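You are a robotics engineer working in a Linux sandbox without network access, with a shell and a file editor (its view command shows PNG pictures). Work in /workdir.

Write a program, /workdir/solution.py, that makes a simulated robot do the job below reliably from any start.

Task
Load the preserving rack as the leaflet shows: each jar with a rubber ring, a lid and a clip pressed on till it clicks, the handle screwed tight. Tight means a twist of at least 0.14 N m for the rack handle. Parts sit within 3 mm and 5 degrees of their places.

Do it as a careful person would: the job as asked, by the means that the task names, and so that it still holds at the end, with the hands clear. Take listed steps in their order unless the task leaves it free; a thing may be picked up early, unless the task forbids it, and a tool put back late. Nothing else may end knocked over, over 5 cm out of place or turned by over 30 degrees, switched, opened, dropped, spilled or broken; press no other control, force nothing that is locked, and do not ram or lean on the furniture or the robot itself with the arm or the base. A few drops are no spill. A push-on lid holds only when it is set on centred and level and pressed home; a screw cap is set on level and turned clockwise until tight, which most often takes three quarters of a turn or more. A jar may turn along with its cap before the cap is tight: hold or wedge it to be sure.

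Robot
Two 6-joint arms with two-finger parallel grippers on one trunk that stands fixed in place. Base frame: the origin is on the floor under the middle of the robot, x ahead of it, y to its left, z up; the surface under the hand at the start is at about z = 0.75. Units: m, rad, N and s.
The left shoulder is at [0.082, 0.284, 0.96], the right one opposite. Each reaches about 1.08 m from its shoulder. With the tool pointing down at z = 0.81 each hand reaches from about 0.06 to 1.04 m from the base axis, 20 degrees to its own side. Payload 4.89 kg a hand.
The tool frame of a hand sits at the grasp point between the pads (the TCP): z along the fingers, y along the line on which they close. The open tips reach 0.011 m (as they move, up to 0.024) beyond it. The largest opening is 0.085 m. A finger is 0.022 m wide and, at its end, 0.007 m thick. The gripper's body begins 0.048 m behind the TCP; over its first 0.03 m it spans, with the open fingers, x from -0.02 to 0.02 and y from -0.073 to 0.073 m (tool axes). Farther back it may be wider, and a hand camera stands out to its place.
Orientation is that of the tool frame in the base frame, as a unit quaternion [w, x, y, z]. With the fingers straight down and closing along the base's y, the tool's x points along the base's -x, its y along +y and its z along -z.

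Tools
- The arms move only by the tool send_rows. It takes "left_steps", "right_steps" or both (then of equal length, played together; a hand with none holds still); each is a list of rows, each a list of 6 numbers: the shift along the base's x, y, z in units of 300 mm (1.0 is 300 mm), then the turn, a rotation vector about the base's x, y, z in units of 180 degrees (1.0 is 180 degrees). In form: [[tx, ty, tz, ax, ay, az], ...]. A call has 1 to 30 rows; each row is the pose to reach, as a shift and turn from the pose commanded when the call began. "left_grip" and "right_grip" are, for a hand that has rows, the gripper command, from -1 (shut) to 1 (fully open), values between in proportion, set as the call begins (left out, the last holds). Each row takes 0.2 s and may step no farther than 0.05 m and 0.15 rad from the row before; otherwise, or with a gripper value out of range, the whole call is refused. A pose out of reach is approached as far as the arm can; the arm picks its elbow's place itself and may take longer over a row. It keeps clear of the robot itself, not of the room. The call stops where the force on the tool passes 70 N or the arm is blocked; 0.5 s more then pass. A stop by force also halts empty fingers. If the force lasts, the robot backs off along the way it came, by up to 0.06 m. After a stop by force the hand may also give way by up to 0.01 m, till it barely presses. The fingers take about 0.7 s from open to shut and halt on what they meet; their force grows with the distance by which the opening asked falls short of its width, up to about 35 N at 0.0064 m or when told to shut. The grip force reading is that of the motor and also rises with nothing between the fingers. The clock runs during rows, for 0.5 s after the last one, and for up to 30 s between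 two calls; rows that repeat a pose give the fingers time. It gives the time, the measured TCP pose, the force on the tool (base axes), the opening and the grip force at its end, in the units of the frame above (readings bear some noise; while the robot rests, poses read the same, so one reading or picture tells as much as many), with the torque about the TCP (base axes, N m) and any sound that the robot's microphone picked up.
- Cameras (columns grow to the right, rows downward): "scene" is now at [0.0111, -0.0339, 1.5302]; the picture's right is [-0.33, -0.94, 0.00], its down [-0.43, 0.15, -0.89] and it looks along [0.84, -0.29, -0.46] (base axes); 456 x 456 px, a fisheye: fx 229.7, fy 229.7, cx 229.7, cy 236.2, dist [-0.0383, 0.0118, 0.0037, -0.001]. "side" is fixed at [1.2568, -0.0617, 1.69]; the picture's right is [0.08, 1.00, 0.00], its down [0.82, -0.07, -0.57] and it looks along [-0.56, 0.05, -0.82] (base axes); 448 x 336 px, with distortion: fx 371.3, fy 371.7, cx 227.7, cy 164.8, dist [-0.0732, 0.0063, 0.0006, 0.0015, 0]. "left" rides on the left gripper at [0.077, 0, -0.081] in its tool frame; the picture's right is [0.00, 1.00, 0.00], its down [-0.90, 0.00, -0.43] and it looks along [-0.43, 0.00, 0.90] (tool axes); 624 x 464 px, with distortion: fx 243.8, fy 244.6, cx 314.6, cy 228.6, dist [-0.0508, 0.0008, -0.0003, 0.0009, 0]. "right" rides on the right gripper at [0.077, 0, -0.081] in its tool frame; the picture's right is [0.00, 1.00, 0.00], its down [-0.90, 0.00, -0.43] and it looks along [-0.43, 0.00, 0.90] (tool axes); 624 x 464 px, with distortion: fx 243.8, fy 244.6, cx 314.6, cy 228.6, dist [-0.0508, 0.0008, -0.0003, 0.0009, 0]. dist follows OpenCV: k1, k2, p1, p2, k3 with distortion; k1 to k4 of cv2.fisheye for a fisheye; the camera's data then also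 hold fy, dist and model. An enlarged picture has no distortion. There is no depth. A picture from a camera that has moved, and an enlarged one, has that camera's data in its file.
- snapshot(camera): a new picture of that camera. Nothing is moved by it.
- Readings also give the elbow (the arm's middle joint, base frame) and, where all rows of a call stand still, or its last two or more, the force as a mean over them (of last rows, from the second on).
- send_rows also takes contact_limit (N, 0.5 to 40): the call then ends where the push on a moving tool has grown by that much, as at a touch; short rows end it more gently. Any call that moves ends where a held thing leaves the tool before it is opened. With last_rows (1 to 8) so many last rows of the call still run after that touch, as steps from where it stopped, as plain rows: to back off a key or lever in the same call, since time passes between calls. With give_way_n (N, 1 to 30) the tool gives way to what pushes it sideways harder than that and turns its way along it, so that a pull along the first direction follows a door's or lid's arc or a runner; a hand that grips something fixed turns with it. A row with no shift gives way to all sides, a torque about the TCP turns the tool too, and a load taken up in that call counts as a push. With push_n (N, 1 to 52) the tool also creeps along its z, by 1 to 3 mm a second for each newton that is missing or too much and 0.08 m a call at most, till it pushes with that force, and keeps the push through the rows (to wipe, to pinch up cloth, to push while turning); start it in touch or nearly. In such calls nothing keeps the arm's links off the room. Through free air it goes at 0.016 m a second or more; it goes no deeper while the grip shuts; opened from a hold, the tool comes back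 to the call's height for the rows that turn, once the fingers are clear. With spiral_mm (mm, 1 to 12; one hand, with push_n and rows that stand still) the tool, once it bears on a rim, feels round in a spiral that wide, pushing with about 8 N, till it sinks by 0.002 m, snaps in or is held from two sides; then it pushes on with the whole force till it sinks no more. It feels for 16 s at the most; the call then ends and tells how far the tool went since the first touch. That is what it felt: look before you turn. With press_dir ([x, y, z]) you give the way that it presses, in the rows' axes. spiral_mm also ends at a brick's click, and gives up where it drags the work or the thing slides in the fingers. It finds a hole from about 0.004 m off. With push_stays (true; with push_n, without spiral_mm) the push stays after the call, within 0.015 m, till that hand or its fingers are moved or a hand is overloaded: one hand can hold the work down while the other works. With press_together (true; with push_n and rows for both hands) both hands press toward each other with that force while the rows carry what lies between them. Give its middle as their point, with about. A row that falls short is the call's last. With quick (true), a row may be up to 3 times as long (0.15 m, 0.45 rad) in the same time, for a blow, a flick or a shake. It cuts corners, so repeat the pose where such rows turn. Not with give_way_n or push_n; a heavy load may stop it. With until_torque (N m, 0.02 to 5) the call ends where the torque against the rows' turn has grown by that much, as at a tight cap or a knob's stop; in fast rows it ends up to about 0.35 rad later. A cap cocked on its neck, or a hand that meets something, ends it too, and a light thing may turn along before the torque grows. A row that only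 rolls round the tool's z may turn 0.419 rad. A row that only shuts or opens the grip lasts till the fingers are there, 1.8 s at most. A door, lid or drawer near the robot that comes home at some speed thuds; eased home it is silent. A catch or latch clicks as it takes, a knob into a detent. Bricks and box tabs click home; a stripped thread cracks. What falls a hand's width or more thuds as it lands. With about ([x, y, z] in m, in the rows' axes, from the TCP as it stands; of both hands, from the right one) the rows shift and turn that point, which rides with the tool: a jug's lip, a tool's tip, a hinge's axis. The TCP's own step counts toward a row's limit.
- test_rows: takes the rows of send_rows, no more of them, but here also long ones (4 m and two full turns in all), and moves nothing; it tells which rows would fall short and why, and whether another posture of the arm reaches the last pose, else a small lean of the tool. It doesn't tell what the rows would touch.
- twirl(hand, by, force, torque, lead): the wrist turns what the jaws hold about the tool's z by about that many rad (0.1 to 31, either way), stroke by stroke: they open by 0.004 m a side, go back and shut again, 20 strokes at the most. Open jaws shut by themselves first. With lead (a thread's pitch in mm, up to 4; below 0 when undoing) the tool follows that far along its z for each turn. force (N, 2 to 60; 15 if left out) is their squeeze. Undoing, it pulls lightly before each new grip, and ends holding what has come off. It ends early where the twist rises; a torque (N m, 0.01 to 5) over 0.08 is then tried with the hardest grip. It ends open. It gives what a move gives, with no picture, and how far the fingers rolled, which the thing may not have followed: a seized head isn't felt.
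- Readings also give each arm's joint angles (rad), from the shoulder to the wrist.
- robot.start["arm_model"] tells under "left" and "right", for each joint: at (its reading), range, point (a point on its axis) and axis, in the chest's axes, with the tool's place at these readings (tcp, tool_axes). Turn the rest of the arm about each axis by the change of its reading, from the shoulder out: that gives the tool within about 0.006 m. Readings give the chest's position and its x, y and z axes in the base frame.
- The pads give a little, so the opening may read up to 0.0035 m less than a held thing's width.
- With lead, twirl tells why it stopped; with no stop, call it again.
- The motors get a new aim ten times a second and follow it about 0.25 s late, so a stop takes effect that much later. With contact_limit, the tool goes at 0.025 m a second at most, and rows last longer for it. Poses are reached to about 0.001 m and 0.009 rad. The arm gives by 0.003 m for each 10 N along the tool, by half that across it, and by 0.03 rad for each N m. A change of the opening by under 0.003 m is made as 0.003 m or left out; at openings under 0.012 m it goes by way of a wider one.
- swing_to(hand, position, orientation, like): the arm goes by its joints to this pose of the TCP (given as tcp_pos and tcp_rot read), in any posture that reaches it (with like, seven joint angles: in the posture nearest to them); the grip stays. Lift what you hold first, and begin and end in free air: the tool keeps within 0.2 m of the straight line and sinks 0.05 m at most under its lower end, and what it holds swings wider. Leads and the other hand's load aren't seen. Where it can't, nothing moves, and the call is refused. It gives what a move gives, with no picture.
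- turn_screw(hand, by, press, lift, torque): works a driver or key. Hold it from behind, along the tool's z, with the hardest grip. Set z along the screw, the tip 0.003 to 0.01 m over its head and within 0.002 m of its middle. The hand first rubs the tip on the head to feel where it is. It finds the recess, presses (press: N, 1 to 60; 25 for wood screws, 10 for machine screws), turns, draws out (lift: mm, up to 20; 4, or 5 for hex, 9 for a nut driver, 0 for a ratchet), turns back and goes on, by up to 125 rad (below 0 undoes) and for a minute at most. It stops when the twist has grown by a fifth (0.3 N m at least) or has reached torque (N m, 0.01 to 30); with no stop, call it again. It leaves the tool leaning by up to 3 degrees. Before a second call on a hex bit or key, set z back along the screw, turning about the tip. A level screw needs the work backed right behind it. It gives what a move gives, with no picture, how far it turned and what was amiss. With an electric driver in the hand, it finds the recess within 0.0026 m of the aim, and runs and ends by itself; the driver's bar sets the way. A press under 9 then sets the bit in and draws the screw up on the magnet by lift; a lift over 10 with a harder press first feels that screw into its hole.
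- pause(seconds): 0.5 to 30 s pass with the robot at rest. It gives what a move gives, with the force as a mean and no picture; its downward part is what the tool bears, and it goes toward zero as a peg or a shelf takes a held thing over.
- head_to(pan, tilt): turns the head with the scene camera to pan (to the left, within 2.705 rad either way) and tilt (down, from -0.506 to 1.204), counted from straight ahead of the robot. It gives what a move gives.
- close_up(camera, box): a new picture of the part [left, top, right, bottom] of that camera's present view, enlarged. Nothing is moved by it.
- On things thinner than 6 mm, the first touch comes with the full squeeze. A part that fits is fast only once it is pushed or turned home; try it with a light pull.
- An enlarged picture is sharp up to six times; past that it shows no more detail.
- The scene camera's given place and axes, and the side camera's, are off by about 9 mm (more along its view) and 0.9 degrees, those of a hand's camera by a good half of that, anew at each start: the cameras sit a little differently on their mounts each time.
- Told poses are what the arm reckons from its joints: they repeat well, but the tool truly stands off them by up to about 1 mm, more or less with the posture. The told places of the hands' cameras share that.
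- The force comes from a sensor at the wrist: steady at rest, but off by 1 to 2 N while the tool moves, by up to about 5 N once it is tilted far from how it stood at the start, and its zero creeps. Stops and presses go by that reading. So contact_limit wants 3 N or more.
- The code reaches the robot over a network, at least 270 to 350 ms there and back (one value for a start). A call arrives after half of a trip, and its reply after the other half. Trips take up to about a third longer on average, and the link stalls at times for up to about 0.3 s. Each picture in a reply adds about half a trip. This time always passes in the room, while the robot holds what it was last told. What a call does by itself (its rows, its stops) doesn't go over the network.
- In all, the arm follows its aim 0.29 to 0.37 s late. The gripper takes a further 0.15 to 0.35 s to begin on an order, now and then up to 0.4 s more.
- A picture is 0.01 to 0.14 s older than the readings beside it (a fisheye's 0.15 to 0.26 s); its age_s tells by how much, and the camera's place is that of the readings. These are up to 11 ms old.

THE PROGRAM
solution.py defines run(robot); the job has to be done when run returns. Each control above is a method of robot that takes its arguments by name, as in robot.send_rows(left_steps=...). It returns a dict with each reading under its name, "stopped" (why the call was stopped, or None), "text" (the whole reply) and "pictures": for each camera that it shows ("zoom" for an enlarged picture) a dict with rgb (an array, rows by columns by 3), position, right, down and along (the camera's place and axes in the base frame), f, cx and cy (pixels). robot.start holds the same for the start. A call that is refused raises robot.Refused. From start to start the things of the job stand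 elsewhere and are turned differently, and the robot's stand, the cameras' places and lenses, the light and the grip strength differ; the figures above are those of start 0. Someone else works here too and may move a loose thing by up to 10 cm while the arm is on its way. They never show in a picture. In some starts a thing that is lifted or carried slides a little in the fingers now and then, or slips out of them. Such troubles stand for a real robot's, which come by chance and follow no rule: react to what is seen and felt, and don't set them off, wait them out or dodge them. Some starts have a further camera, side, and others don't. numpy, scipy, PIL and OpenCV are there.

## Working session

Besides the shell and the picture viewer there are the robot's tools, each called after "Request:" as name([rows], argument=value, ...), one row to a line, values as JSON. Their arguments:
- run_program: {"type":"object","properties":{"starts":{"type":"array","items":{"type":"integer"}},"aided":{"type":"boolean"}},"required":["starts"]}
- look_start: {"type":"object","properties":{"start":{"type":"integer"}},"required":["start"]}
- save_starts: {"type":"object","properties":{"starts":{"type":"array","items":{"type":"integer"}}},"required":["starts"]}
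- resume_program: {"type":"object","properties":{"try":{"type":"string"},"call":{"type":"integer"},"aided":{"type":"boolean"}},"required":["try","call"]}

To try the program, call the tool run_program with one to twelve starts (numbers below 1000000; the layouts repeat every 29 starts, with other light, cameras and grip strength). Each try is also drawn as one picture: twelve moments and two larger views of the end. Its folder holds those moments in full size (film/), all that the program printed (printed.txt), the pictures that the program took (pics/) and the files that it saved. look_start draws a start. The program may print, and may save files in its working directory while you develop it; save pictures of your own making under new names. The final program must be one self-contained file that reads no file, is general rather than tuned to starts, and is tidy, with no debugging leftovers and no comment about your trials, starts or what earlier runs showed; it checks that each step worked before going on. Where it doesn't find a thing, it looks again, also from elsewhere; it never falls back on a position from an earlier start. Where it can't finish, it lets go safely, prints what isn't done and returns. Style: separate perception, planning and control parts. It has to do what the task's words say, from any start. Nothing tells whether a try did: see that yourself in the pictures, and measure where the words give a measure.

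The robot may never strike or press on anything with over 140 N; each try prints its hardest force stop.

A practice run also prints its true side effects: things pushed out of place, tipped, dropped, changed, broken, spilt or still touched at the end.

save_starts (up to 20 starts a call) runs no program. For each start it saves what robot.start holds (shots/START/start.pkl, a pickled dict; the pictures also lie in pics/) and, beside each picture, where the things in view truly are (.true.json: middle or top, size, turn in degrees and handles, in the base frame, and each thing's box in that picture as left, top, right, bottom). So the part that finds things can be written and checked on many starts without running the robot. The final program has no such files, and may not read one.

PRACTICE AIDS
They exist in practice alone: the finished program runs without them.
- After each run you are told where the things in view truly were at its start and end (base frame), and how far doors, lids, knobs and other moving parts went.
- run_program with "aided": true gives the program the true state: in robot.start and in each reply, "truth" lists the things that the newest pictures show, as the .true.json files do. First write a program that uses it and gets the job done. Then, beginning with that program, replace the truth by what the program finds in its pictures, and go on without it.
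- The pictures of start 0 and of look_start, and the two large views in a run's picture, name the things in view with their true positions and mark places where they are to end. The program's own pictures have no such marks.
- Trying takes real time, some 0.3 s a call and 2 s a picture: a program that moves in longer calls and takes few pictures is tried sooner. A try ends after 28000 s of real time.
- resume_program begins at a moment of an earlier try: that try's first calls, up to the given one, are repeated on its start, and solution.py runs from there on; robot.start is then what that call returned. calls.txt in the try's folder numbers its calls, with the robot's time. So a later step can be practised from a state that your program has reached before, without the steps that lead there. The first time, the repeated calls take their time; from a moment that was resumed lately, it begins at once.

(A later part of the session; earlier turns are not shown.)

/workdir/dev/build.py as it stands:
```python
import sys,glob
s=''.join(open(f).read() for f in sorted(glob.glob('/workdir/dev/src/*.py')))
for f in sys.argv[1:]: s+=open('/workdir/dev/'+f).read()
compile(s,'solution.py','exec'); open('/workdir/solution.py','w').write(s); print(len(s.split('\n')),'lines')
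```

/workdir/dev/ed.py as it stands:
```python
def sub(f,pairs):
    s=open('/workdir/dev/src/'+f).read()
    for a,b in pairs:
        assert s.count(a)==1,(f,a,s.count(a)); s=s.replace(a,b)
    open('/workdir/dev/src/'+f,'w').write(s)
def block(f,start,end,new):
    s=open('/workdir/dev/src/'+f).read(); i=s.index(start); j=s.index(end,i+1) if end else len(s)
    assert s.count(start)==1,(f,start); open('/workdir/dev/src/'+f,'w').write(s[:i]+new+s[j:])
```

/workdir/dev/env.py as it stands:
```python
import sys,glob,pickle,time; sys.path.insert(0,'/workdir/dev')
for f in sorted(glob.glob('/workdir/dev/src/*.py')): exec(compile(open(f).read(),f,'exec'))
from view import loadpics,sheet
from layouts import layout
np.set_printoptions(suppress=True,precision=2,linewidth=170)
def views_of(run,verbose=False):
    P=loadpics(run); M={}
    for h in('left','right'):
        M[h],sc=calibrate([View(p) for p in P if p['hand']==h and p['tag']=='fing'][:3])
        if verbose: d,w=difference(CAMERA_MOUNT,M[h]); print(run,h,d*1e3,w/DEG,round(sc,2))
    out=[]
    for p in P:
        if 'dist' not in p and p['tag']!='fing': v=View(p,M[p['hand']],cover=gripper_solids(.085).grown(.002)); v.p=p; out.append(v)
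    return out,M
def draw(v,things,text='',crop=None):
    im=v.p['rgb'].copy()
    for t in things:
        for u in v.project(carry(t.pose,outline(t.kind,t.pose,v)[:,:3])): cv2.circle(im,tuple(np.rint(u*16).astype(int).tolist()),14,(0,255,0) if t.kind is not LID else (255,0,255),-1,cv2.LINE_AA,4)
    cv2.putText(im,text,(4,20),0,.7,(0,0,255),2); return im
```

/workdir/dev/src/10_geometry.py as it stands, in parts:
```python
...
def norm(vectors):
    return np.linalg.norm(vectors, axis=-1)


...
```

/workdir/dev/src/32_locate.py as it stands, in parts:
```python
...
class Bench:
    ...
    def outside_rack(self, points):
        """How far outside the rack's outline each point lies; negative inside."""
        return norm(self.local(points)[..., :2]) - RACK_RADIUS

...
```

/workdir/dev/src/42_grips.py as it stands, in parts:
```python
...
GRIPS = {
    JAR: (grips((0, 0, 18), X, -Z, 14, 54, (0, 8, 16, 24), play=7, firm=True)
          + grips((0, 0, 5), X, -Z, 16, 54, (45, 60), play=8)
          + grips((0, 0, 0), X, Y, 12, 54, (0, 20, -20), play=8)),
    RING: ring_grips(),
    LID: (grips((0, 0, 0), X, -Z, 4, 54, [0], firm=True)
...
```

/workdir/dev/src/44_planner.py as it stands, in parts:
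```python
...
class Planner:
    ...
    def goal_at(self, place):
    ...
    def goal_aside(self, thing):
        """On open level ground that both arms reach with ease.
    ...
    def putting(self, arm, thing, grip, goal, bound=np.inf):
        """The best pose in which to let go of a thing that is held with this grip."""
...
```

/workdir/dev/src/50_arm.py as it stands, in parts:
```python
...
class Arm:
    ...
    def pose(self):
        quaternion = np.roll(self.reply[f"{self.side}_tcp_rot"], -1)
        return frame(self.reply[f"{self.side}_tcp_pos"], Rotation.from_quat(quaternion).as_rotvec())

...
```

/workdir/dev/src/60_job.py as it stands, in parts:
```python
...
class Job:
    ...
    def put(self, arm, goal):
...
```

```bash
cd /workdir/dev; cat src/44_planner.py src/46_routes.py src/50_arm.py
```

```text
@dataclass(eq=False)
class Goal:
    """Where a thing may be put: in a place of the rack, or aside to be taken anew."""
    poses: np.ndarray
    costs: np.ndarray
    place: Place = None


@dataclass(eq=False)
class Move:
    """Taking a thing with one arm and putting it somewhere."""
    arm: "Arm"
    thing: Thing
    grip: Grip
    tool: np.ndarray                # the pose in which it is taken
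    goal: Goal
    cost: float


class Planner:
    """Chooses arms, grips and poses that are within reach and clear of everything."""

    def __init__(self, scene, arms):
        self.scene, self.arms = scene, arms
        self.whim = 0.0             # grows with setbacks, so that other ways get their turn
        self.random = np.random.default_rng(0)
        self.blocked = Solids()     # where something unseen was felt on the bench

    def surroundings(self, without):
        bench = self.scene.bench
        return self.scene.solids(without) + bench.backdrop + bench.stands

    def goal_at(self, place):
        kind = place.kind
        seat = shifted(self.scene.seat(place), BEARING.get(kind, 0) * Z)
        foot = frame(kind.points[:, 2].min() * Z)
        poses, costs = [seat], [0]
        for lean, arm in itertools.product(LEANS[kind], self.arms):
            axis = unit(np.cross(seat[:3, 3] - arm.kinematics.base, Z))
            poses.append(nudged(seat @ foot, 0 * Z, axis * lean * DEG) @ inverse(foot))
            costs.append(0.5 * lean)
        turns = spins(kind)
        poses = (np.array(poses)[:, None] @ turns).reshape(-1, 4, 4)
        return Goal(poses, np.repeat(costs, len(turns)), place)

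    def goal_aside(self, thing):
        """On open level ground that both arms reach with ease.

        At best the thing is upright there; if it has to tilt, its top points to the robot."""
        bench, obstacles = self.scene.bench, self.surroundings([thing]) + self.blocked
        spots = grid(np.arange(0.48, 0.8, 0.02), np.arange(-0.4, 0.31, 0.02), [0])
        spots[:, 2] = bench.level(spots)
        room = np.minimum(obstacles.distance(spots + 0.01 * Z, 0.12),
                          obstacles.distance(spots + 0.07 * Z, 0.16) / 1.3)
        merit = (np.minimum(room, np.abs(bench.inside_board(spots)) * 1.6)
                 - 0.15 * norm(spots[:, :2] - (0.6, 0))
                 + self.whim * 0.005 * self.random.random(len(spots)))
        tilts = np.arange(-60, 61, 20) if thing.kind in (RING, LID) else np.array([-90, 0, 90])
        poses = spins(JAR)[:, None] @ [turned(X * tilt * DEG) for tilt in tilts]
        poses[..., 2, 3] = -carry(poses[0], thing.kind.points)[..., 2].min(-1)
        costs = 4 + 14 * np.abs(tilts) / 90 + 2 * poses[..., 0, 2]
        return Goal(shifted(poses.reshape(-1, 4, 4), spots[merit.argmax()]), costs.ravel())

    def best_tool(self, arm, grip, tools, costs, entries, obstacles, ground, bound=np.inf):
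        """The cheapest of these tool poses that is feasible and costs less than the bound.

        `entries` are the shifts from which the hand comes in straight. Returns cost and pose."""
        angles = arm.kinematics.angles(np.stack([tools, shifted(tools, entries)]))
        bend, spin = angles[..., 2].min(0), angles[0, :, 5]
        tilt = angle(tools[:, :3, 2], -Z)
        sight = angle(tools[:, :3, :3] @ CAMERA_MOUNT[:3, 2], -Z)
        turn = Rotation.from_matrix(tools[:, :3, :3] @ arm.pose[:3, :3].T).magnitude()
        costs = (costs + (tilt / (30 * DEG)) ** 2 + np.maximum(sight / (20 * DEG) - 1.5, 0) ** 2
                 + 4 * np.maximum(0.55 - bend, 0) + np.maximum(np.abs(spin) - 2.2, 0)
                 + 0.1 * np.abs(spin - arm.angles[5]) + 0.3 * np.minimum(turn / (12 * DEG), 1)
                 + self.whim * self.random.random(len(tools)))
        feasible = (bend >= LEAST_BEND) & (np.abs(spin) < MOST_SPIN) & (tilt < 62 * DEG)
        points, best = hand_points(grip.width, grip.opening), None
        for index in np.flatnonzero(feasible)[np.argsort(costs[feasible])]:
            if costs[index] >= bound:
                break
            hand = carry(tools[index], points)
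            sunk = 0.7 - ground.distance(hand, 0.7 * MM).min() / MM
            if sunk > 2.5:
                continue
            room = obstacles.distance(hand, 10 * MM).min()
            cost = costs[index] + 5 * (1 - room / (10 * MM)) ** 2 + 3 * sunk
            if room > 0.7 * MM and cost < bound:
                bound, best = cost, (cost, tools[index])
        return best

    def taking(self, arm, thing, grip, bound):
        """The best pose in which to take a thing with this grip.

        Where need be, the grip is shallower, or the hand leans toward the shoulder."""
        kind, bench, pose = thing.kind, self.scene.bench, thing.pose
        if kind.round:
            level = np.cross(Z, pose[:3, 2]) if thing.tilt > 5 * DEG else bench.origin[:3, 0]
            pose = pointing(thing.position, pose[:3, 2], level)
        tools = pose @ spins(kind) @ grip.pose
        costs = np.full(len(tools), grip.cost, float)
        ground, obstacles = bench.ground, self.surroundings([thing])
        if kind is RING:
            ground = (ground + bench.stands).grown(-1.2 * MM)
            obstacles = self.scene.solids([thing]) + bench.backdrop
            costs += 2 * np.abs(np.sin(2 * angle(tools[:, :3, 1], bench.origin[:3, 0])))
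        else:
            backs = np.array([0, 1.5, 3, 4.5])
            tools = np.concatenate([tools @ frame(-back * MM * Z) for back in backs])
            costs = (costs + 0.15 * backs[:, None] ** 2).ravel()
        if norm(thing.position - arm.kinematics.base) > 0.85:
            tips = frame(fingertip(grip.width) * Z)
            axis, leans = unit(np.cross(thing.position - arm.kinematics.base, Z)), np.arange(4) * 5
            leant = np.tile(tools @ tips, (len(leans), 1, 1, 1))
            for poses, lean in zip(leant, leans):
                poses[:, :3, :3] = turned(axis * lean * DEG)[:3, :3] @ poses[:, :3, :3]
            tools, costs = leant.reshape(-1, 4, 4) @ inverse(tips), (costs + leans[:, None]).ravel()
        eyes = (tools @ frame(-STANDOFF * Z) @ CAMERA_MOUNT)[:, :3, 3]
        costs += 4 * self.scene.solids([thing]).near(thing.position, 0.1).hide(eyes, thing.position)
        entries = -ENTRY[kind] * tools[:, :3, 2]
        return self.best_tool(arm, grip, tools, costs, entries, obstacles, ground, bound)

    def putting(self, arm, thing, grip, goal, bound=np.inf):
        """The best pose in which to let go of a thing that is held with this grip."""
        if goal.place and not grip.firm:
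            return None
        obstacles = self.surroundings([thing, *(goal.place.stack if goal.place else [])])
        ground = self.scene.bench.ground
        if thing is arm.thing or thing.kind is RING:
            ground = ground.grown(-5 * MM)
        return self.best_tool(arm, grip, goal.poses @ grip.pose, goal.costs, ENTRY[thing.kind] * Z,
                              obstacles, ground, bound)

    def next_move(self, things, place):
        """The best first move toward bringing one of these things to the place.

        What has come to lie on the rack is in the way, and goes first."""
        best, bound = None, np.inf
        for thing in things:
            goals = self.goal_at(place), self.goal_aside(thing)
            for goal, arm, grip in itertools.product(goals, self.arms, GRIPS[thing.kind]):
                extra = norm(thing.position - arm.pose[:3, 3]) - thing.score
                extra -= 50 * (self.scene.bench.outside_rack(thing.position) < 0)
                if goal.costs.min() + extra >= bound or goal.place and not grip.firm:
                    continue
                take = self.taking(arm, thing, grip, bound - extra - goal.costs.min())
                put = take and self.putting(arm, thing, grip, goal, bound - extra - take[0])
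                if put:
                    bound = extra + take[0] + put[0]
                    best = Move(arm, thing, grip, take[1], goal, bound)
        return best

    def squaring(self, thing, place):
        """The move that shuts the fingers round a jar, along the line on which a part is off."""
        seat, best, bound = self.scene.seat(place)[:3, 3], None, np.inf
        off = unit((thing.position - seat + 0.01 * thing.pose[:3, 2]) * (1, 1, 0))
        jar = seat + (SEAT_HEIGHT[JAR] - SEAT_HEIGHT[place.kind]) * Z
        obstacles = self.surroundings([thing, *place.stack])
        for arm, grip in itertools.product(self.arms, SQUEEZES):
            tools = shifted(spins(JAR) @ grip.pose, jar)
            costs = 5 * norm(np.cross(tools[:, :3, 1], off)) + norm(jar - arm.pose[:3, 3])
            found = self.best_tool(arm, grip, tools, costs, ENTRY[JAR] * Z, obstacles, Solids(), bound)
            if found:
                bound, best = found[0], Move(arm, thing, grip, found[1], None, found[0])
        return best


CLEARANCE = 12 * MM     # between what the hand carries and what it passes over
TALLEST = 0.14          # of the things on the bench


class Relief:
    """How high things reach, on a grid seen from above; each is made wider by a margin."""

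    CELL = 5 * MM
    CORNER, SHAPE = np.array([0.1, -0.9]), np.array([240, 360])

    def __init__(self, bench, points, margin, headroom):
        heights = np.zeros(self.SHAPE, np.float32)
        np.maximum.at(heights, self.cells(points), points[:, 2])
        width = 2 * round(margin / self.CELL) + 1
        self.heights = cv2.dilate(heights, cv2.getStructuringElement(cv2.MORPH_ELLIPSE, (width,) * 2))
        self.bench, self.headroom = bench, headroom

    def cells(self, points):
        index = np.rint((points[..., :2] - self.CORNER) / self.CELL).astype(int)
        return tuple(np.moveaxis(np.clip(index, 0, self.SHAPE - 1), -1, 0))

    def height(self, points):
        return np.maximum(self.heights[self.cells(points)], self.bench.level(points) + self.headroom)

    def lift(self, poses, body):
        """How far each tool pose has to be raised for these points on the hand to be clear."""
        points = carry(np.array(poses), body)
        return (self.height(points) - points[..., 2]).max(-1)


def reached(arm, poses):
    """The poses, with the hand leant where they would be out of its reach."""
    lever = arm.held_points()[:, 2].max(initial=0)
    return [arm.kinematics.within_reach(pose, lever) for pose in poses]


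def line(arm, pose, direction, distances):
    return reached(arm, [shifted(pose, direction * distance) for distance in distances])


def lengths(points):
    """How far each point is from the first one, along the chain of them."""
    return np.r_[0, np.cumsum(norm(np.diff(points, axis=0)))]


def detour(arm, poses, relief):
    """The poses, swung onto the way on which the held thing is lowest and least over the rack."""
    bench, base = relief.bench, arm.kinematics.base * (1, 1, 0)
    spots = grid(np.arange(0.4, 1.06, 0.02), np.arange(-0.7, 0.55, 0.02), [0])
    tolls = (1 + (relief.height(spots) - bench.table_top) / 0.03
             + 8 * (bench.outside_rack(spots) < 0.02)
             + 20 * (norm(spots - base) > 0.95) + 20 * (spots[:, 0] < 0.45))
    held = (poses @ inverse(arm.grip.pose))[:, :3, 3] * (1, 1, 0)
    tree = KDTree(spots)
    first, last = tree.query(held[[0, -1]])[1]
    steps = tree.sparse_distance_matrix(tree, 0.046, output_type="coo_matrix").multiply(tolls)
    onward, chain = dijkstra(steps, indices=last, return_predecessors=True)[1], [first]
    while chain[-1] != last:
        chain.append(onward[chain[-1]])
    way = np.array([held[0], *spots[chain[1:-1]], held[-1]])
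    way[1:-1] = (way[:-2] + 2 * way[1:-1] + way[2:]) / 4
    even = np.linspace(0, lengths(way)[-1], len(poses))
    way = np.column_stack([np.interp(even, lengths(way), values) for values in way.T])
    result = []
    for pose, old, new in zip(poses, held, way):
        swing = Z * np.arcsin(np.cross(unit(old - base), unit(new - base))[2])
        result.append(frame(new, swing) @ shifted(pose, -old))
    return np.array(result)


def route(arm, target, scene):
    """The way to a pose, in legs: each is its poses, and whether the hand has to be wary there.

    An empty hand goes over everything. A held thing is carried low, and warily wherever it
    would meet something that had been moved a little."""
    ends = reached(arm, [arm.pose, target])
    poses = arm.kinematics.chain(np.linspace(*arm.kinematics.angles(np.array(ends)), 80))[0]
    bench = scene.bench
    if bench is None:
        return [(list(poses), False)]
    body = np.r_[gripper_solids(arm.opening).surface(12 * MM), WRIST_AND_CAMERA.surface(20 * MM),
                 arm.held_points()[::3]]
    movable = (scene.solids([arm.thing]) + bench.stands).surface(5 * MM)
    everything = np.r_[movable, bench.backdrop.grown(-6 * MM).surface(15 * MM)]
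    relief = Relief(bench, everything, 15 * MM, 8 * MM if arm.thing else TALLEST)
    if arm.thing:
        poses = detour(arm, poses, Relief(bench, everything, 45 * MM, 0))
    heights, way, across = poses[:, 2, 3], lengths(poses[:, :2, 3]), poses
    for _ in range(2):
        needed = np.array(across)[:, 2, 3] + relief.lift(across, body) + CLEARANCE
        if arm.thing:
            needed[[0, -1]] = np.maximum(needed, heights)[[0, -1]]
            lifts = (needed - 1.5 * np.maximum(np.abs(way - way[:, None]) - 0.02, 0)).max(1) - heights
        else:
            lifts = np.maximum(needed.max() - heights, 0)
        across = reached(arm, shifted(poses, lifts[:, None] * Z))
    path = [*line(arm, ends[0], Z, np.linspace(0, lifts[0], 8)), *across,
            *line(arm, ends[1], Z, np.linspace(lifts[-1], 0, 8))]
    wary = Relief(bench, movable, 0.11, 0).lift(path, body) > 0
    cuts = np.flatnonzero(np.diff(wary)) + 1
    return [(path[start:end], wary[start]) for start, end in zip([0, *cuts], [*cuts, None])]


# ======================================================================================
# Control
# ======================================================================================
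WIDEST = 0.085
GIVE = 0.3 * MM         # how far the arm gives for each newton along the tool
TOUCH = 4               # N, when feeling for something
BUMP = 7                # N, when nothing should be there


def strides(start, end):
    """How many rows it takes from one pose to the other at full pace."""
    shift, turn = difference(start, end)
    return max(norm(shift) / 0.04, norm(turn) / 0.115)


class Arm:
    """One arm with its gripper, as of its last reply, and what it holds."""

    def __init__(self, robot, side):
        self.robot, self.side, self.reply = robot, side, robot.start
        shoulder = np.add(robot.start["arm_model"][side]["point"][0], robot.start["chest position"])
        self.kinematics = Kinematics(shoulder)
        self.camera = Camera(robot, self)
        self.thing, self.grip = None, None
        self.free_force = self.force    # what the wrist read when it last touched nothing
        self.clicked = False            # whether a click was heard since then

    @property
    def pose(self):
        quaternion = np.roll(self.reply[f"{self.side}_tcp_rot"], -1)
        return frame(self.reply[f"{self.side}_tcp_pos"], Rotation.from_quat(quaternion).as_rotvec())

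    @property
    def angles(self):
        return self.kinematics.angles(self.pose)

    @property
    def opening(self):
        return float(self.reply[f"{self.side}_gripper_width"])

    @property
    def force(self):
        return np.array(self.reply[f"{self.side}_wrist_force"], float)

    def held_points(self):
        """Points on the thing in the hand, in tool axes."""
        if self.thing is None:
            return np.zeros((0, 3))
        return carry(inverse(self.grip.pose), self.thing.kind.points)

    def holds(self, width):
        return abs(self.opening - width) < min(0.4 * width, 6 * MM)

    def is_near(self, pose, distance, turn):
        shift, rotation = difference(self.pose, pose)
        return norm(shift) < distance and norm(rotation) < turn

    def send(self, poses, opening=None, **options):
        """One call with a row for each pose; returns why it was stopped, if it was."""
        here = self.pose
        rows = [np.r_[shift / 0.3, turn / np.pi].tolist()
                for shift, turn in (difference(here, pose) for pose in poses)]
        if opening is not None:
            options[f"{self.side}_grip"] = float(np.clip(2 * opening / WIDEST - 1, -1, 1))
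        try:
            self.reply = self.robot.send_rows(**{f"{self.side}_steps": rows}, **options)
        except self.robot.Refused as refusal:
            raise Setback(f"a move was refused: {refusal}") from refusal
        self.clicked |= any(line.startswith("heard") and ("snap" in line or "click" in line)
                            for line in self.reply["text"].splitlines())
        if self.thing:
            self.thing.pose = self.pose @ inverse(self.grip.pose)
            if opening is None and not self.holds(self.grip.width):
                raise Setback(f"the {self.thing.kind.name} slipped out of the fingers")
        return self.reply["stopped"]

    def follow(self, path, pace=1.0, opening=None, wary=False):
        """Goes along a path through free air and comes to rest at its end.

        A wary hand goes slowly. If it meets something, it backs off and tries once more."""
        path = [self.pose, *path]
        marks = np.r_[0, np.cumsum([strides(*pair) / pace for pair in zip(path, path[1:])])]
        even = np.linspace(0, marks[-1], int(marks[-1]) + 2)
        poses = [between(path[int(share)], path[int(np.ceil(share))], share % 1)
                 for share in np.interp(even, marks, np.arange(len(path)))]
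        done, tries, options = 0, 1 + wary, {"contact_limit": BUMP} if wary else {}
        while done < len(poses) - 1:
            rows = list(itertools.takewhile(lambda pose: self.is_near(pose, 1, 2),
                                            poses[done + 1:done + 29]))
            stopped = self.send(rows + rows[-1:], opening, **options)
            if not stopped and self.is_near(rows[-1], 0.015, 6 * DEG):
                done += len(rows)
                continue
            done = max(np.argmin([strides(self.pose, pose) for pose in poses]) - 1, 0)
            self.send([between(self.pose, poses[done], share / 3) for share in (1, 2, 3, 3)])
            tries -= 1
            if tries == 0:
                raise Setback(f"the {self.side} arm was stopped on its way")
        self.free_force, self.clicked = self.force, False

    def feel_along(self, poses):
        """Goes through these poses till it touches something; tells whether it did.

        The wrist reads less truly when it is tilted."""
        limit = TOUCH + 3 * norm(self.pose[:2, 2])
        return bool(self.send(poses, contact_limit=limit)) or norm(self.force - self.free_force) > limit

    def ease_off(self, away):
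        """Backs off in this direction till the hand barely presses."""
        for _ in range(4):
            push = (self.force - self.free_force) @ away
            if push < 2:
                return
            self.send([shifted(self.pose, away * (push - 1) * GIVE * 0.85)] * 2)

    def set_opening(self, opening):
        for _ in range(3):
            if abs(self.opening - opening) < 1.5 * MM:
                return
            self.send([self.pose], opening)
        if abs(self.opening - opening) > 3.5 * MM:
            raise Setback(f"the {self.side} fingers don't open")

    def take_hold(self, thing, grip):
        """Shuts the fingers on a thing; tells whether it is between them.

        The pads turn a thing that lies askew between them."""
        self.send([self.pose], 0)
        self.send([self.pose] * 2)
        if not self.holds(grip.width):
            return False
        found = inverse(thing.pose) @ self.pose
        found = min(spins(thing.kind, 1) @ found, key=lambda pose: norm(difference(pose, grip.pose)[1]))
        askew = np.cross(found[:3, 1], grip.pose[:3, 1])
        self.thing, self.grip = thing, replace(grip, pose=nudged(found, 0 * Z, askew))
        return True

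    def let_go(self, opening):
        self.thing, self.grip = None, None
        self.set_opening(opening)

    def squeeze(self, grip):
        """Shuts the fingers lightly on what is between them, and opens them again."""
        self.send([self.pose], grip.width - 1 * MM)
        self.send([self.pose] * 2)
        self.set_opening(grip.opening)

    def press(self, force, shifts):
        """Presses down with this force while it goes through these shifts."""
        self.send([shifted(self.pose, shift) for shift in shifts], push_n=force, press_dir=[0, 0, -1])

    def feel_round(self, pitch):
        """Slides the held thing on a rim in a spiral; tells whether it has sunk in."""
        turns = np.sqrt(4 * np.pi * np.arange(np.pi * (4.5 * MM / pitch) ** 2))
        spiral = (pitch * turns / (2 * np.pi) * [np.cos(turns), np.sin(turns), 0 * turns]).T
        depth, count = self.pose[2, 3] - 3.5 * MM, round(3 * MM / pitch)
        for done in range(0, len(spiral) - 1, count):
            self.press(3, spiral[done + 1:][:count] - spiral[done])
            sideways = (self.force - self.free_force) * (1, 1, 0)
            if norm(sideways) > TOUCH:
                self.ease_off(unit(sideways))
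                self.press(3, np.zeros((5, 3)))
            if self.pose[2, 3] < depth:
                break
        sunk = self.pose[2, 3] < depth
        self.ease_off(Z)
        return sunk

    def press_till_click(self):
        """Presses down harder and harder, then eases off; tells whether a click was heard."""
        for force in (15, 24, 32, 41, 50):
            if not self.clicked:
                self.press(force, np.zeros((7, 3)))
        self.ease_off(Z)
        return self.clicked

    def screw_till_tight(self, torque):
        """Turns what is between the fingers clockwise; tells whether it took this torque."""
        self.thing, self.grip = None, None
        for _ in range(5):
            self.reply = self.robot.twirl(hand=self.side, by=14, force=30, torque=torque, lead=1.25)
            if "torque asked for" in self.reply["text"]:
                return True
            if " nothing" in (self.reply["stopped"] or ""):
                break
        return False

    def unscrew(self, torque):
        self.reply = self.robot.twirl(hand=self.side, by=-31, force=30, torque=torque, lead=-1.25)
```

```bash
cd /workdir/dev; cat src/60_job.py; cat simplan.py
```

```text
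# ======================================================================================
# The task
# ======================================================================================
PARKING = {"left": pointing((0.42, 0.5, 0.98), -Z, -X),
           "right": pointing((0.42, -0.6, 0.98), -Z, -X)}
# For each look over the bench: the arm, where its camera is, which way it faces, its zone of y.
LOOKOUTS = (("right", (0.72, -0.02, 1.23), -Y, (-0.29, 0.08)),
            ("right", (0.72, -0.34, 1.23), -Y, (-1.0, -0.25)),
            ("left", (0.72, 0.11, 1.23), Y, (0.04, 1.0)))
SIDESTEPS = (0, 0, 0), (-0.11, 0.02, 0), (0.06, -0.02, -0.03)
TIGHT = 0.2             # N m, with a margin over what is asked
MOST_SETBACKS = 9       # for one part
MOST_STEPS = 24
MOST_SQUEEZES = 4


class Job:
    """Brings the parts to their places in the leaflet's order."""

    def __init__(self, robot):
        self.arms = {side: Arm(robot, side) for side in PARKING}
        self.busy = self.arms["right"]      # the arm that isn't parked
        self.scene = Scene()
        self.planner = Planner(self.scene, list(self.arms.values()))
        self.lost = []                      # the things lost from sight since the last search
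        self.searches = 0                   # since a search last found all that it was for

    def do(self):
        for arm in self.arms.values():
            self.calibrate(arm)
        for _ in SIDESTEPS:
            with contextlib.suppress(Setback):
                self.search((JAR, HANDLE) if self.scene.things else PARTS)
        while place := self.next_place():
            try:
                self.advance(place)
            except Setback as setback:
                print(f"{place.name}: {setback}")
                place.setbacks += 1
                self.recover()

    def next_place(self):
        """The next empty place. Among its like, one at which a part lies already goes first."""
        places = [place for place in self.scene.places if place.ready
                  and place.steps < MOST_STEPS and place.setbacks < MOST_SETBACKS]
        return max((place for place in places if place.kind is places[0].kind),
                   key=lambda place: bool(self.scene.lying_at(place)), default=None)

    def advance(self, place):
        """Takes one step toward filling the place."""
        scene, kind = self.scene, place.kind
        place.steps += 1
        self.planner.whim = 0.5 * max(place.setbacks - 1, 0)
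        if self.lost or not scene.loose(kind):
            wanted = [kind] + [thing.kind for thing in self.lost]
            self.search([part for part in PARTS if part in wanted or not scene.things])
            if not scene.loose(kind):
                raise Setback(f"no {kind.name} is in sight")
        elif (lying := scene.lying_at(place)) and place.squeezes < MOST_SQUEEZES:
            self.settle(lying, place)
        else:
            move = self.aim([lying] if lying else scene.loose(kind), place)
            self.take(move)
            self.put(move.arm, move.goal)

    def finish(self):
        for arm in self.arms.values():
            with contextlib.suppress(Setback):
                self.park(arm)
        missing = [place.name for place in self.scene.places if not place.thing]
        print("Not done: " + ", ".join(missing) if missing else "The rack is loaded.")

    # ---- getting about

    def travel(self, arm, pose, opening=None):
        for path, wary in route(arm, pose, self.scene):
            arm.follow(path, 0.7 if arm.thing else 1.0, opening, wary)

    def park(self, arm):
        if not arm.is_near(PARKING[arm.side], 0.02, np.pi):
            self.travel(arm, PARKING[arm.side])

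    def bring(self, arm, pose, opening=None):
        """Takes one hand to a pose, with the other one out of the way."""
        for other in self.arms.values():
            if other is not arm:
                self.park(other)
        self.busy = arm
        if arm.is_near(pose, 0.012, 12 * DEG):
            arm.follow([pose], 0.5, opening)
        else:
            self.travel(arm, pose, opening)

    def feel_way(self, arm, tool, away, slack, beyond):
        """Comes in along a line till it touches or is a little beyond the pose, and eases off.

        A touch that comes too early is tried again. Returns how far short of the pose it ends."""
        short = (arm.pose[:3, 3] - tool[:3, 3]) @ away
        for _ in range(5):
            distances = np.r_[np.arange(short, 9 * MM, -6 * MM)[1:],
                              np.linspace(min(short, 7 * MM), -beyond, 7)]
            if arm.feel_along(line(arm, tool, away, distances)):
                arm.ease_off(away)
            before, short = short, (arm.pose[:3, 3] - tool[:3, 3]) @ away
            if short < slack or before - short < 2.5 * MM:
                break
        return short

    def back_away(self, arm, away, length):
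        arm.follow(line(arm, arm.pose, away, np.linspace(0, length, 9)[1:]), 0.35)

    # ---- looking

    def calibrate(self, arm):
        for turn in (0, 40, -40, 80):
            pose = nudged(PARKING[arm.side], 0 * Z, Z * turn * DEG)
            with contextlib.suppress(Setback):
                self.travel(arm, pose, WIDEST)
                if arm.camera.calibrate():
                    return

    def look_out(self, arm, eye, facing):
        """Takes the hand's camera to this point, with the fingers down."""
        tool = pointing(eye, -Z, -facing) @ frame(-CAMERA_MOUNT[:3, 3])
        self.bring(arm, arm.kinematics.within_reach(tool), None if arm.thing else WIDEST)

    def watch_rack(self, arm):
        """Rises and looks whether the board is still where it was."""
        self.back_away(arm, Z, max(1.0 - arm.pose[2, 3], 0))
        x, y, _ = self.scene.rack.position
        self.look_out(arm, (x - 0.07, y, 1.15), X)
        arm.camera.watch_rack(self.scene)

    def forget(self, thing):
        self.scene.things.remove(thing)
        self.scene.phantoms.append(thing)
        self.lost.append(thing)

    def search(self, kinds):
        """Looks for missing things: where they were last seen, then all over the bench.

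        Each further search is more thorough and made from a little elsewhere."""
        scene, lookouts = self.scene, []
        while self.lost:
            x, y = np.clip(self.lost.pop().position[:2], (0.55, -0.5), (0.95, 0.35))
            lookouts.append(("left" if y > 0 else "right", (x - 0.07, y, 1.15), X, (-1, 1)))
        sidestep = SIDESTEPS[self.searches % len(SIDESTEPS)]
        lookouts += [(side, np.add(eye, sidestep), *rest) for side, eye, *rest in LOOKOUTS]
        thorough, self.searches = bool(scene.things) or self.searches > 0, self.searches + 1
        for side, eye, facing, zone in lookouts:
            if any(map(scene.misses, kinds)):
                self.look_out(self.arms[side], eye, facing)
                self.busy.camera.survey(scene, kinds, zone, thorough)
        if any(map(scene.misses, kinds)):
            scene.phantoms.clear()
        else:
            self.searches = 0

    def aim(self, things, place):
        """Chooses one of the things, goes to look at it closely and settles how to take it."""
        for looks in range(4):
            move = self.planner.next_move(things, place)
            if move is None:
                for thing in things:
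                    self.forget(thing)
                raise Setback(f"the fingers can't get at a {place.kind.name}")
            if looks == 3 or looks and move.arm.is_near(self.standoff(move), 0.02, 25 * DEG):
                return move
            self.bring(move.arm, self.standoff(move), max(move.grip.opening, 0.07))
            if not move.arm.camera.find_again(move.thing, self.scene):
                self.forget(move.thing)
                raise Setback(f"the {place.kind.name} is no longer where it was")
            things = [move.thing]

    # ---- handling

    @staticmethod
    def standoff(move):
        return line(move.arm, move.tool, -move.tool[:3, 2], [STANDOFF])[0]

    def come_in(self, move):
        """Brings the open fingers round the thing."""
        arm, kind, away = move.arm, move.thing.kind, -move.tool[:3, 2]
        self.bring(arm, self.standoff(move), move.grip.opening)
        arm.set_opening(move.grip.opening)
        flat = kind is RING and move.grip.firm
        short = self.feel_way(arm, move.tool, away, 4 * MM, 3 * MM * flat)
        if short > 4 * MM:
            self.back_away(arm, away, STANDOFF - short)
            raise Setback(f"the fingers met something on the way to the {kind.name}")

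    def take(self, move):
        arm, thing = move.arm, move.thing
        self.come_in(move)
        on_stud = norm((thing.position - self.scene.rack.position)[:2]) < 0.01
        if thing.kind is HANDLE and move.grip.firm and on_stud:
            arm.unscrew(2 * TIGHT)
            thing.pose = arm.pose @ inverse(move.grip.pose)
        if not arm.take_hold(thing, move.grip):
            arm.let_go(max(move.grip.opening, min(arm.opening + 8 * MM, WIDEST)))
            self.back_away(arm, -move.tool[:3, 2], STANDOFF)
            raise Setback(f"the fingers did not get hold of the {thing.kind.name}")
        self.back_away(arm, Z, 15 * MM)

    def line_up(self, arm, goal):
        """Carries the held thing over its goal, measures both, and returns the pose to go to."""
        for looks in range(5):
            found = self.planner.putting(arm, arm.thing, arm.grip, goal)
            if found is None:
                raise Setback(f"the {arm.thing.kind.name} can't be put there as it is held")
            hover = line(arm, found[1], Z, [HOVER[arm.thing.kind]])[0]
            settled = looks == 4 or looks and arm.is_near(hover, 6 * MM, 7 * DEG)
            self.bring(arm, hover)
            if settled:
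                return found[1]
            if arm.camera.find_held(arm.thing):
                arm.grip = replace(arm.grip, pose=inverse(arm.thing.pose) @ arm.pose)
            if goal.place:
                if not arm.camera.find_landmark(goal.place, self.scene) and looks == 0:
                    self.watch_rack(arm)
                goal = self.planner.goal_at(goal.place)

    def lower_aside(self, arm, goal):
        tool = self.line_up(arm, goal)
        if self.feel_way(arm, tool, Z, 5 * MM, 12 * MM) > 15 * MM:
            self.planner.blocked += cylinder(0.03, -0.1, 0).at(frame(arm.thing.position))
            self.back_away(arm, Z, 0.03)
            raise Setback(f"something is in the way where the {arm.thing.kind.name} was to go")

    def lower_home(self, arm, goal):
        """Sets the held part down in its place, lightly."""
        kind, slack = arm.thing.kind, SLACK[arm.thing.kind]
        for _ in range(3):
            tool = self.line_up(arm, goal)
            short = self.feel_way(arm, tool, Z, slack, 7 * MM)
            on_rim = kind in SPIRAL and slack < short < ENTRY[kind] + 3 * MM
            if on_rim and arm.feel_round(SPIRAL[kind]):
                tool = shifted(tool, (arm.pose[:3, 3] - tool[:3, 3]) * (1, 1, 0))
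                short = self.feel_way(arm, tool, Z, slack, 7 * MM)
            if -5 * MM < short < slack:
                return
            self.back_away(arm, Z, HOVER[kind] - (arm.pose[2, 3] - tool[2, 3]))
            if short < 0:
                raise Setback(f"there is nothing under the {kind.name}")
        raise Setback(f"the {kind.name} does not go down")

    def put(self, arm, goal):
        thing, opening, place, tight = arm.thing, arm.grip.opening, goal.place, True
        if place:
            self.lower_home(arm, goal)
        else:
            self.lower_aside(arm, goal)
        if place and place.kind is CLIP:
            if not arm.press_till_click():
                self.back_away(arm, Z, HOVER[CLIP])
                raise Setback("it did not click")
            place.thing = thing
        elif place and place.kind is HANDLE:
            tight = arm.screw_till_tight(TIGHT)
        arm.let_go(opening)
        self.back_away(arm, -arm.pose[:3, 2], STANDOFF)
        if not tight:
            raise Setback("it did not get tight")
        if place and place.kind is not CLIP:
            self.check(arm, thing, place)

    def settle(self, thing, place):
        """Centres a part that has come to lie at its place, if it needs that, and checks it."""
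        place.squeezes += 1
        move = self.planner.squaring(thing, place)
        if move is None:
            raise Setback(f"the fingers can't get round the {thing.kind.name}")
        if self.scene.sits_well(thing, place):
            self.bring(move.arm, self.standoff(move), WIDEST)
        else:
            self.come_in(move)
            move.arm.squeeze(move.grip)
            self.back_away(move.arm, -move.tool[:3, 2], STANDOFF)
        self.check(move.arm, thing, place)

    def check(self, arm, thing, place):
        """Looks at a part that was put in its place, and counts it in only if it sits well."""
        arm.set_opening(WIDEST)
        place.thing, found = None, arm.camera.find_seated(place, self.scene)
        if found is None:
            self.forget(thing)
            raise Setback("it is not to be seen in its place")
        thing.pose, thing.score = found.pose, found.score
        if not self.scene.sits_well(thing, place):
            raise Setback("it does not sit well")
        place.thing, place.checked_from = thing, (arm, arm.pose)

    # ---- after a setback

    def recover(self):
        """Makes sure of the rack and of what is in it, and leaves the hand empty."""
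        arm, bench = self.busy, self.scene.bench
        if bench is None:
            return
        at_rack = arm.thing and bench.outside_rack(arm.thing.position) < 0.04
        for step in (self.watch_rack, self.put_aside, self.put_aside, self.put_aside):
            if arm.thing and not arm.holds(arm.grip.width):
                self.give_up(arm)
            with contextlib.suppress(Setback):
                step(arm)
        if arm.thing:
            self.give_up(arm)
        if at_rack:
            self.review()

    def put_aside(self, arm):
        if arm.thing:
            self.put(arm, self.planner.goal_aside(arm.thing))

    def give_up(self, arm):
        """Opens the hand, and takes note that its thing will have to be looked for."""
        self.forget(arm.thing)
        with contextlib.suppress(Setback):
            arm.let_go(arm.grip.opening)

    def review(self):
        """Checks again the parts in the rack that may have been knocked out of place."""
        for place in self.scene.uncovered():
            if place.checked_from and place.kind is not JAR:
                arm, pose = place.checked_from
                try:
                    self.bring(arm, arm.kinematics.within_reach(pose), WIDEST)
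                    self.check(arm, place.thing, place)
                except Setback as setback:
                    print(f"{place.name}: {setback}")


def run(robot):
    job = Job(robot)
    job.do()
    job.finish()
"the job on true layouts with a fake robot: tests planning only"
exec(open('/workdir/dev/env.py').read())
import traceback
def true_scene(s,sc):
    T=layout(s); r0=np.array(min(t['centre'] for t in T if 'rubber' in t['name']))
    rack=np.array([r0[0]+.155,r0[1]+.17,.767]); sc.rack=Thing(RACK,frame(rack),1); b=sc.bench=Bench(sc.rack.pose)
    sc.things.append(Thing(HANDLE,frame((r0[0],rack[1],.882)),1)); b.add_stand(sc.things[-1])
    for t in T:
        k=dict(plum=JAR,rubber=RING,glass=LID,spring=CLIP)[t['name'].split()[0]]; c=np.array(t['centre']); tilt=t['tilt']*DEG
        pose=frame(c,Z*t['yaw']*DEG)
        if k is LID and tilt>DEG:
            e=1e-3; g=np.array([b.inside_board(c+e*a)-b.inside_board(c) for a in(X,Y,0*Z)]); pose=frame(c,unit(np.cross(g,Z))*tilt)
        elif k is CLIP and t['tilt']>3:
            pose=pose@turned(X*90*DEG)
            if abs(t['tilt']-90)>3:
                c2=[pose@turned(a*d*DEG) for a in(X,Z) for d in range(-30,31,2)]; pose=min(c2,key=lambda p:abs(b.ground.distance(carry(p,k.points)).min()))
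        elif k is JAR and t['tilt']>45: pose=pose@turned(X*90*DEG)
        sc.things.append(Thing(k,pose,.7))
        if k is RING: b.add_stand(sc.things[-1])
LOG=[]
class Fake:
    class Refused(Exception): pass
    def __init__(s,n): s.start=pickle.load(open(f'/workdir/shots/{n}/start.pkl','rb')); s.r=dict(s.start); s.t=0; s.n=0
    def send_rows(s,**k):
        h='left' if 'left_steps' in k else 'right'; rows=np.array(k[h+'_steps']); assert len(rows)<=30
        P=frame(s.r[h+'_tcp_pos'],Rotation.from_quat(np.roll(s.r[h+'_tcp_rot'],-1)).as_rotvec()); Q=[P]+[nudged(P,r[:3]*.3,r[3:]*np.pi) for r in rows]
        for a,b in zip(Q,Q[1:]):
            d,w=difference(a,b); assert norm(d)<.05 and norm(w)<.15,(d,w)
        an=s.job.arms[h].kinematics.angles(np.array(Q)); assert an[:,2].min()>.1 and np.abs(an[:,5]).max()<3.05,an
        s.r=dict(s.r); s.r[h+'_tcp_pos']=Q[-1][:3,3]; s.r[h+'_tcp_rot']=np.roll(Rotation.from_matrix(Q[-1][:3,:3]).as_quat(),1); s.r['text']='heard: snap'
        if h+'_grip' in k: s.r[h+'_gripper_width']=max((k[h+'_grip']+1)/2*.085,s.w if k[h+'_grip']==-1 else 0)
        s.t+=.85+sum(max(.2,norm(difference(a,b)[0])/.025*('contact_limit' in k)) for a,b in zip(Q,Q[1:]));LOG.append((h,Q,'contact_limit' in k,s.job.arms[h].thing,s.job.arms[h].grip)); s.n+=1; return s.r
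    def twirl(s,**k): return dict(s.r,text='torque asked for',stopped='')
def survey(s,sc,*z):
    if sc.rack is None: true_scene(N,sc); s.robot.all=list(sc.things)
    sc.things=list(s.robot.all)
Camera.calibrate=lambda s:True; Camera.survey=survey; Camera.find_again=Camera.find_held=Camera.find_landmark=lambda *a:True
Camera.find_seated=lambda s,p,sc:Thing(p.kind,sc.seat(p),.8)
_take=Job.take
def take(s,m):
    m.arm.robot.w=m.grip.width; OUT.append(f"{m.thing.kind.name[0].upper()}{m.arm.side[0]}{GRIPS[m.thing.kind].index(m.grip)}t{angle(m.tool[:3,2],-Z)/DEG:.0f}"); _take(s,m)
Job.take=take
_lu=Job.line_up
def lu(s,arm,goal):
    r=_lu(s,arm,goal); OUT[-1]+=f">{'' if goal.place else 'A' if angle((r@inverse(arm.grip.pose))[:3,2],Z)<.2 else 'LAY'}{angle(r[:3,2],-Z)/DEG:.0f}"; return r
Job.line_up=lu
_fw=Job.feel_way
Job.feel_way=lambda s,arm,tool,away,slack,beyond:_fw(s,arm,tool,away,slack,0)
if __name__=='__main__':
  for N in map(int,sys.argv[1:]):
    f=Fake(N); f.job=Job(f); OUT=[]; t0=time.process_time()
    try: f.job.do(); f.job.finish()
    except Exception: traceback.print_exc(limit=-4)
    print(N,' '.join(OUT),f'T{f.t:.0f} n{f.n} cpu{time.process_time()-t0:.0f}',flush=True)
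```

```bash
cd /workdir/dev; export OMP_NUM_THREADS=1; python3 - <<'E'
from ed import *
sub('44_planner.py',[('''        What has come to lie on the rack is in the way, and goes first."""
        best, bound = None, np.inf
        for thing in things:
            goals = self.goal_at(place), self.goal_aside(thing)
            for goal, arm, grip in itertools.product(goals, self.arms, GRIPS[thing.kind]):
                extra = norm(thing.position - arm.pose[:3, 3]) - thing.score
                extra -= 50 * (self.scene.bench.outside_rack(thing.position) < 0)
''','''        What has come to lie on the rack is in the way, and goes first. Putting a thing aside
        leaves it still to be put in its place."""
        home, best, bound = self.goal_at(place), None, np.inf
        ways = list(itertools.product(self.arms, GRIPS[place.kind]))
        puts = [self.putting(arm, things[0], grip, home) for arm, grip in ways]
        rest = min((put[0] for put in puts if put), default=0)
        for thing in things:
            for goal, (arm, grip) in itertools.product((home, self.goal_aside(thing)), ways):
                extra = norm(thing.position - arm.pose[:3, 3]) - thing.score
                extra += rest * (goal is not home)
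                extra -= 50 * (self.scene.bench.outside_rack(thing.position) < 0)
''')])
E
python3 build.py; cat env.py | head -30; (timeout 560 python3 simplan.py 5 4 11 15 21 0 1 2 3 > s1.txt 2>&1 &  timeout 560 python3 simplan.py 6 7 8 9 10 12 13 14 16 > s2.txt 2>&1; wait); cat s1.txt s2.txt
```

```text
2134 lines
import sys,glob,pickle,time; sys.path.insert(0,'/workdir/dev')
for f in sorted(glob.glob('/workdir/dev/src/*.py')): exec(compile(open(f).read(),f,'exec'))
from view import loadpics,sheet
from layouts import layout
np.set_printoptions(suppress=True,precision=2,linewidth=170)
def views_of(run,verbose=False):
    P=loadpics(run); M={}
    for h in('left','right'):
        M[h],sc=calibrate([View(p) for p in P if p['hand']==h and p['tag']=='fing'][:3])
        if verbose: d,w=difference(CAMERA_MOUNT,M[h]); print(run,h,d*1e3,w/DEG,round(sc,2))
    out=[]
    for p in P:
        if 'dist' not in p and p['tag']!='fing': v=View(p,M[p['hand']],cover=gripper_solids(.085).grown(.002)); v.p=p; out.append(v)
    return out,M
def draw(v,things,text='',crop=None):
    im=v.p['rgb'].copy()
    for t in things:
        for u in v.project(carry(t.pose,outline(t.kind,t.pose,v)[:,:3])): cv2.circle(im,tuple(np.rint(u*16).astype(int).tolist()),14,(0,255,0) if t.kind is not LID else (255,0,255),-1,cv2.LINE_AA,4)
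    cv2.putText(im,text,(4,20),0,.7,(0,0,255),2); return im
The rack is loaded.
5 Jl5t16>16 Jr3t8>8 Jl1t0>0 Jl5t16>16 Rl0t0>6 Rr1t0>2 Rr1t0>0 Rr1t0>0 Lr7t3>21 Lr5t14>14 Lr3t7>7 Lr3t18>7 Cl6t20>20 Cl12t30>A60 Cr5t14>14 Cl12t30>A60 Cl0t0>0 Cl21t45>A45 Cr1t0>0 Hr0t0>2 T824 n279 cpu11
The rack is loaded.
4 Jr4t16>16 Jr6t24>24 Jl5t16>16 Jl10t30>A60 Jr1t0>0 Rr1t0>4 Rr1t0>0 Rr1t0>0 Rr1t0>0 Lr5t9>14 Lr3t7>7 Lr3t7>7 Lr5t14>14 Cl8t26>26 Cl12t30>A60 Cr3t8>8 Cl12t30>A60 Cr0t0>0 Cl25t0>LAY0 Cl12t30>A60 Cr1t0>0 Hr1t0>0 T892 n304 cpu13
The rack is loaded.
11 Jr4t16>16 Jr4t16>16 Jl3t8>8 Jl5t16>16 Rr1t0>4 Rr1t0>0 Rr1t0>0 Rr1t0>0 Lr5t6>14 Lr3t7>7 Lr3t7>7 Lr3t14>7 Cl12t30>A60 Cr5t14>14 Cr18t2>LAY20 Cr12t30>A60 Cr3t8>8 Cl17t0>LAY0 Cl12t30>A60 Cl3t8>8 Cl31t20>LAY20 Cl12t30>A60 Cr0t0>0 Hr0t0>0 T974 n331 cpu15
The rack is loaded.
15 Jr4t16>16 Jr3t8>8 Jl3t8>8 Jl5t16>16 Rr1t0>4 Rr1t0>0 Rr1t0>0 Rr1t0>0 Lr6t21>21 Lr4t14>14 Lr4t14>14 Lr4t14>14 Cl12t30>A60 Cr5t14>14 Cr12t30>A60 Cr3t8>8 Cl12t30>A60 Cl3t8>8 Cl17t0>LAY0 Cl12t30>A60 Cr1t0>0 Hr0t0>0 T921 n303 cpu13
The rack is loaded.
21 Jr4t16>16 Jr3t8>8 Jl3t8>8 Jl5t16>16 Rr1t0>4 Rr1t0>0 Rr1t0>0 Rr1t0>0 Lr6t21>21 Lr4t14>14 Lr2t7>7 Lr10t17>A40 Lr0t0>0 Cl12t30>A60 Cr5t14>14 Cl22t30>A60 Cr3t8>8 Cr22t30>A60 Cr1t0>0 Cl25t0>LAY0 Cl12t30>A60 Cr1t0>0 Hr0t0>0 T971 n330 cpu14
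The rack is loaded.
0 Jl3t8>8 Jr0t0>0 Jl1t0>0 Jl3t8>8 Rl0t0>0 Rr1t0>0 Rr0t0>0 Rr1t0>0 Ll3t7>7 Lr0t0>0 Lr0t0>0 Lr1t20>0 Cl12t30>A60 Cl3t8>8 Cl12t30>A60 Cr3t8>8 Cl12t33>A60 Cl0t0>0 Cl12t30>A60 Cl0t0>0 Hr0t0>0 T925 n302 cpu13
The rack is loaded.
1 Jr2t8>8 Jr2t8>8 Jl3t8>8 Jl10t33>A60 Jr1t0>0 Rr1t0>0 Rr1t0>0 Rr1t0>0 Rr0t0>0 Lr3t7>7 Lr3t7>7 Lr3t7>7 Lr3t7>7 Cr12t30>A60 Cr3t8>8 Cl12t30>A60 Cr0t0>0 Cl25t0>LAY0 Cl12t30>A60 Cl0t0>0 Cl18t20>LAY20 Cl12t30>A60 Cl3t8>8 Hr0t0>0 T947 n320 cpu15
The rack is loaded.
2 Jr1t0>0 Jr0t0>0 Jl0t0>0 Jl4t16>16 Rr1t0>0 Rr1t0>0 Rr0t0>0 Rr1t0>0 Lr1t0>0 Lr1t0>0 Lr1t0>0 Lr0t0>0 Cr9t36>26 Cr12t30>A60 Cr0t0>0 Cl12t30>A60 Cr0t0>0 Cl17t20>LAY0 Cl12t30>A60 Cr1t0>0 Hr0t0>0 T885 n299 cpu11
The rack is loaded.
3 Jr2t8>8 Jr2t8>8 Jl0t0>0 Jl3t8>8 Rr1t0>0 Rr1t0>0 Rr1t0>0 Rr0t0>0 Lr3t7>7 Lr3t7>7 Lr3t7>7 Lr3t10>7 Cr12t30>A60 Cr3t8>8 Cl12t30>A60 Cr1t0>0 Cl12t30>A60 Cl1t0>0 Cl24t0>LAY0 Cl12t30>A60 Cl3t8>8 Hr0t0>0 T903 n303 cpu14
The rack is loaded.
6 Jr1t0>0 Jr1t0>0 Jr2t8>8 Jr6t24>24 Rr1t0>0 Rr0t0>0 Rr0t0>0 Rr0t0>0 Lr1t0>0 Lr1t0>0 Lr1t0>0 Lr1t0>0 Cr12t30>A60 Cr0t0>0 Cl12t30>A60 Cr0t0>0 Cl12t37>A60 Cr1t0>0 Cl22t37>A60 Cr0t0>0 Hr0t0>0 T858 n296 cpu12
The rack is loaded.
7 Jr0t0>0 Jr0t0>0 Jr6t24>24 Jl10t30>A60 Jr1t0>0 Rr1t0>0 Rr1t0>0 Rr0t0>0 Rr0t0>0 Lr1t0>0 Lr1t0>0 Lr1t0>0 Lr3t19>7 Cr12t30>A60 Cr1t0>0 Cl12t30>A60 Cr1t0>0 Cl12t30>A60 Cr0t0>0 Cl12t30>A60 Cr1t0>0 Hr0t0>0 T897 n307 cpu14
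The rack is loaded.
8 Jr1t0>0 Jr1t0>0 Jl3t8>8 Jr10t30>A60 Jr1t0>0 Rr0t0>0 Rr1t0>0 Rr1t0>0 Rr1t0>0 Lr0t0>0 Lr0t0>0 Lr0t0>0 Lr0t0>0 Cr12t30>A60 Cr3t8>8 Cr12t30>A60 Cr0t0>0 Cr12t30>A60 Cr1t0>0 Cr11t45>A45 Cr0t0>0 Hr1t0>0 T831 n307 cpu12
The rack is loaded.
9 Jr1t0>0 Jr1t0>0 Jr6t24>24 Jr9t45>A45 Jr0t0>0 Rr1t0>0 Rr1t0>0 Rr0t0>0 Rr0t0>0 Lr1t0>0 Lr1t0>0 Lr0t18>0 Lr3t18>7 Cl12t30>A60 Cr0t0>0 Cl12t30>A60 Cr0t0>0 Cl12t30>A60 Cr1t0>0 Cr12t30>A60 Cr0t0>0 Hr0t0>0 T888 n306 cpu13
The rack is loaded.
10 Jr2t8>8 Jr2t8>8 Jl0t0>0 Jl3t8>8 Rr1t0>0 Rr1t0>0 Rr1t0>0 Rr0t0>0 Lr3t7>7 Lr3t7>7 Lr3t7>7 Lr3t13>7 Cr12t30>A60 Cr3t8>8 Cr12t30>A60 Cr0t0>0 Cl12t30>A60 Cl0t0>0 Cl18t20>LAY20 Cl12t30>A60 Cl3t8>8 Hr0t0>0 T880 n301 cpu13
The rack is loaded.
12 Jr2t8>8 Jr2t8>8 Jl0t0>0 Jl3t8>8 Rr1t0>0 Rr1t0>0 Rr1t0>0 Rr0t0>0 Lr3t7>7 Lr3t7>7 Lr3t13>7 Lr7t2>21 Cr12t30>A60 Cr3t8>8 Cl22t30>A60 Cr1t0>0 Cl12t30>A60 Cl0t0>0 Cl18t20>LAY20 Cl12t30>A60 Cl3t8>8 Hr0t0>0 T882 n299 cpu13
The rack is loaded.
13 Jr2t8>8 Jr2t8>8 Jl0t0>0 Jl3t8>8 Rr0t0>0 Rr0t0>0 Rr0t0>0 Rr1t0>0 Lr3t7>7 Lr3t7>7 Lr3t7>7 Lr3t17>7 Cr12t30>A60 Cr3t8>8 Cl22t30>A60 Cr1t0>0 Cl22t30>A60 Cl0t0>0 Cl16t0>LAY0 Cl12t30>A60 Cl3t8>8 Hr0t0>0 T884 n299 cpu13
The rack is loaded.
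14 Jr2t8>8 Jr0t0>0 Jl0t0>0 Jl3t8>8 Rr1t0>0 Rr1t0>0 Rr1t0>0 Rr0t0>0 Lr3t7>7 Lr3t7>7 Lr3t14>7 Lr3t15>7 Cr12t30>A60 Cr3t8>8 Cl12t30>A60 Cr0t0>0 Cl22t30>A60 Cl0t0>0 Cl17t0>LAY0 Cl12t30>A60 Cr1t0>0 Hr0t0>0 T913 n308 cpu13
The rack is loaded.
16 Jr1t0>0 Jr1t0>0 Jr1t0>0 Jr4t16>16 Rr1t0>0 Rr0t0>0 Rr0t0>0 Rr0t0>0 Lr1t0>0 Lr1t0>0 Lr1t0>0 Lr3t18>7 Cr12t30>A60 Cr1t0>0 Cr12t30>A60 Cr0t0>0 Cl12t30>A60 Cr0t0>0 Cl12t30>A60 Cr1t0>0 Hr0t0>0 T815 n290 cpu12
```

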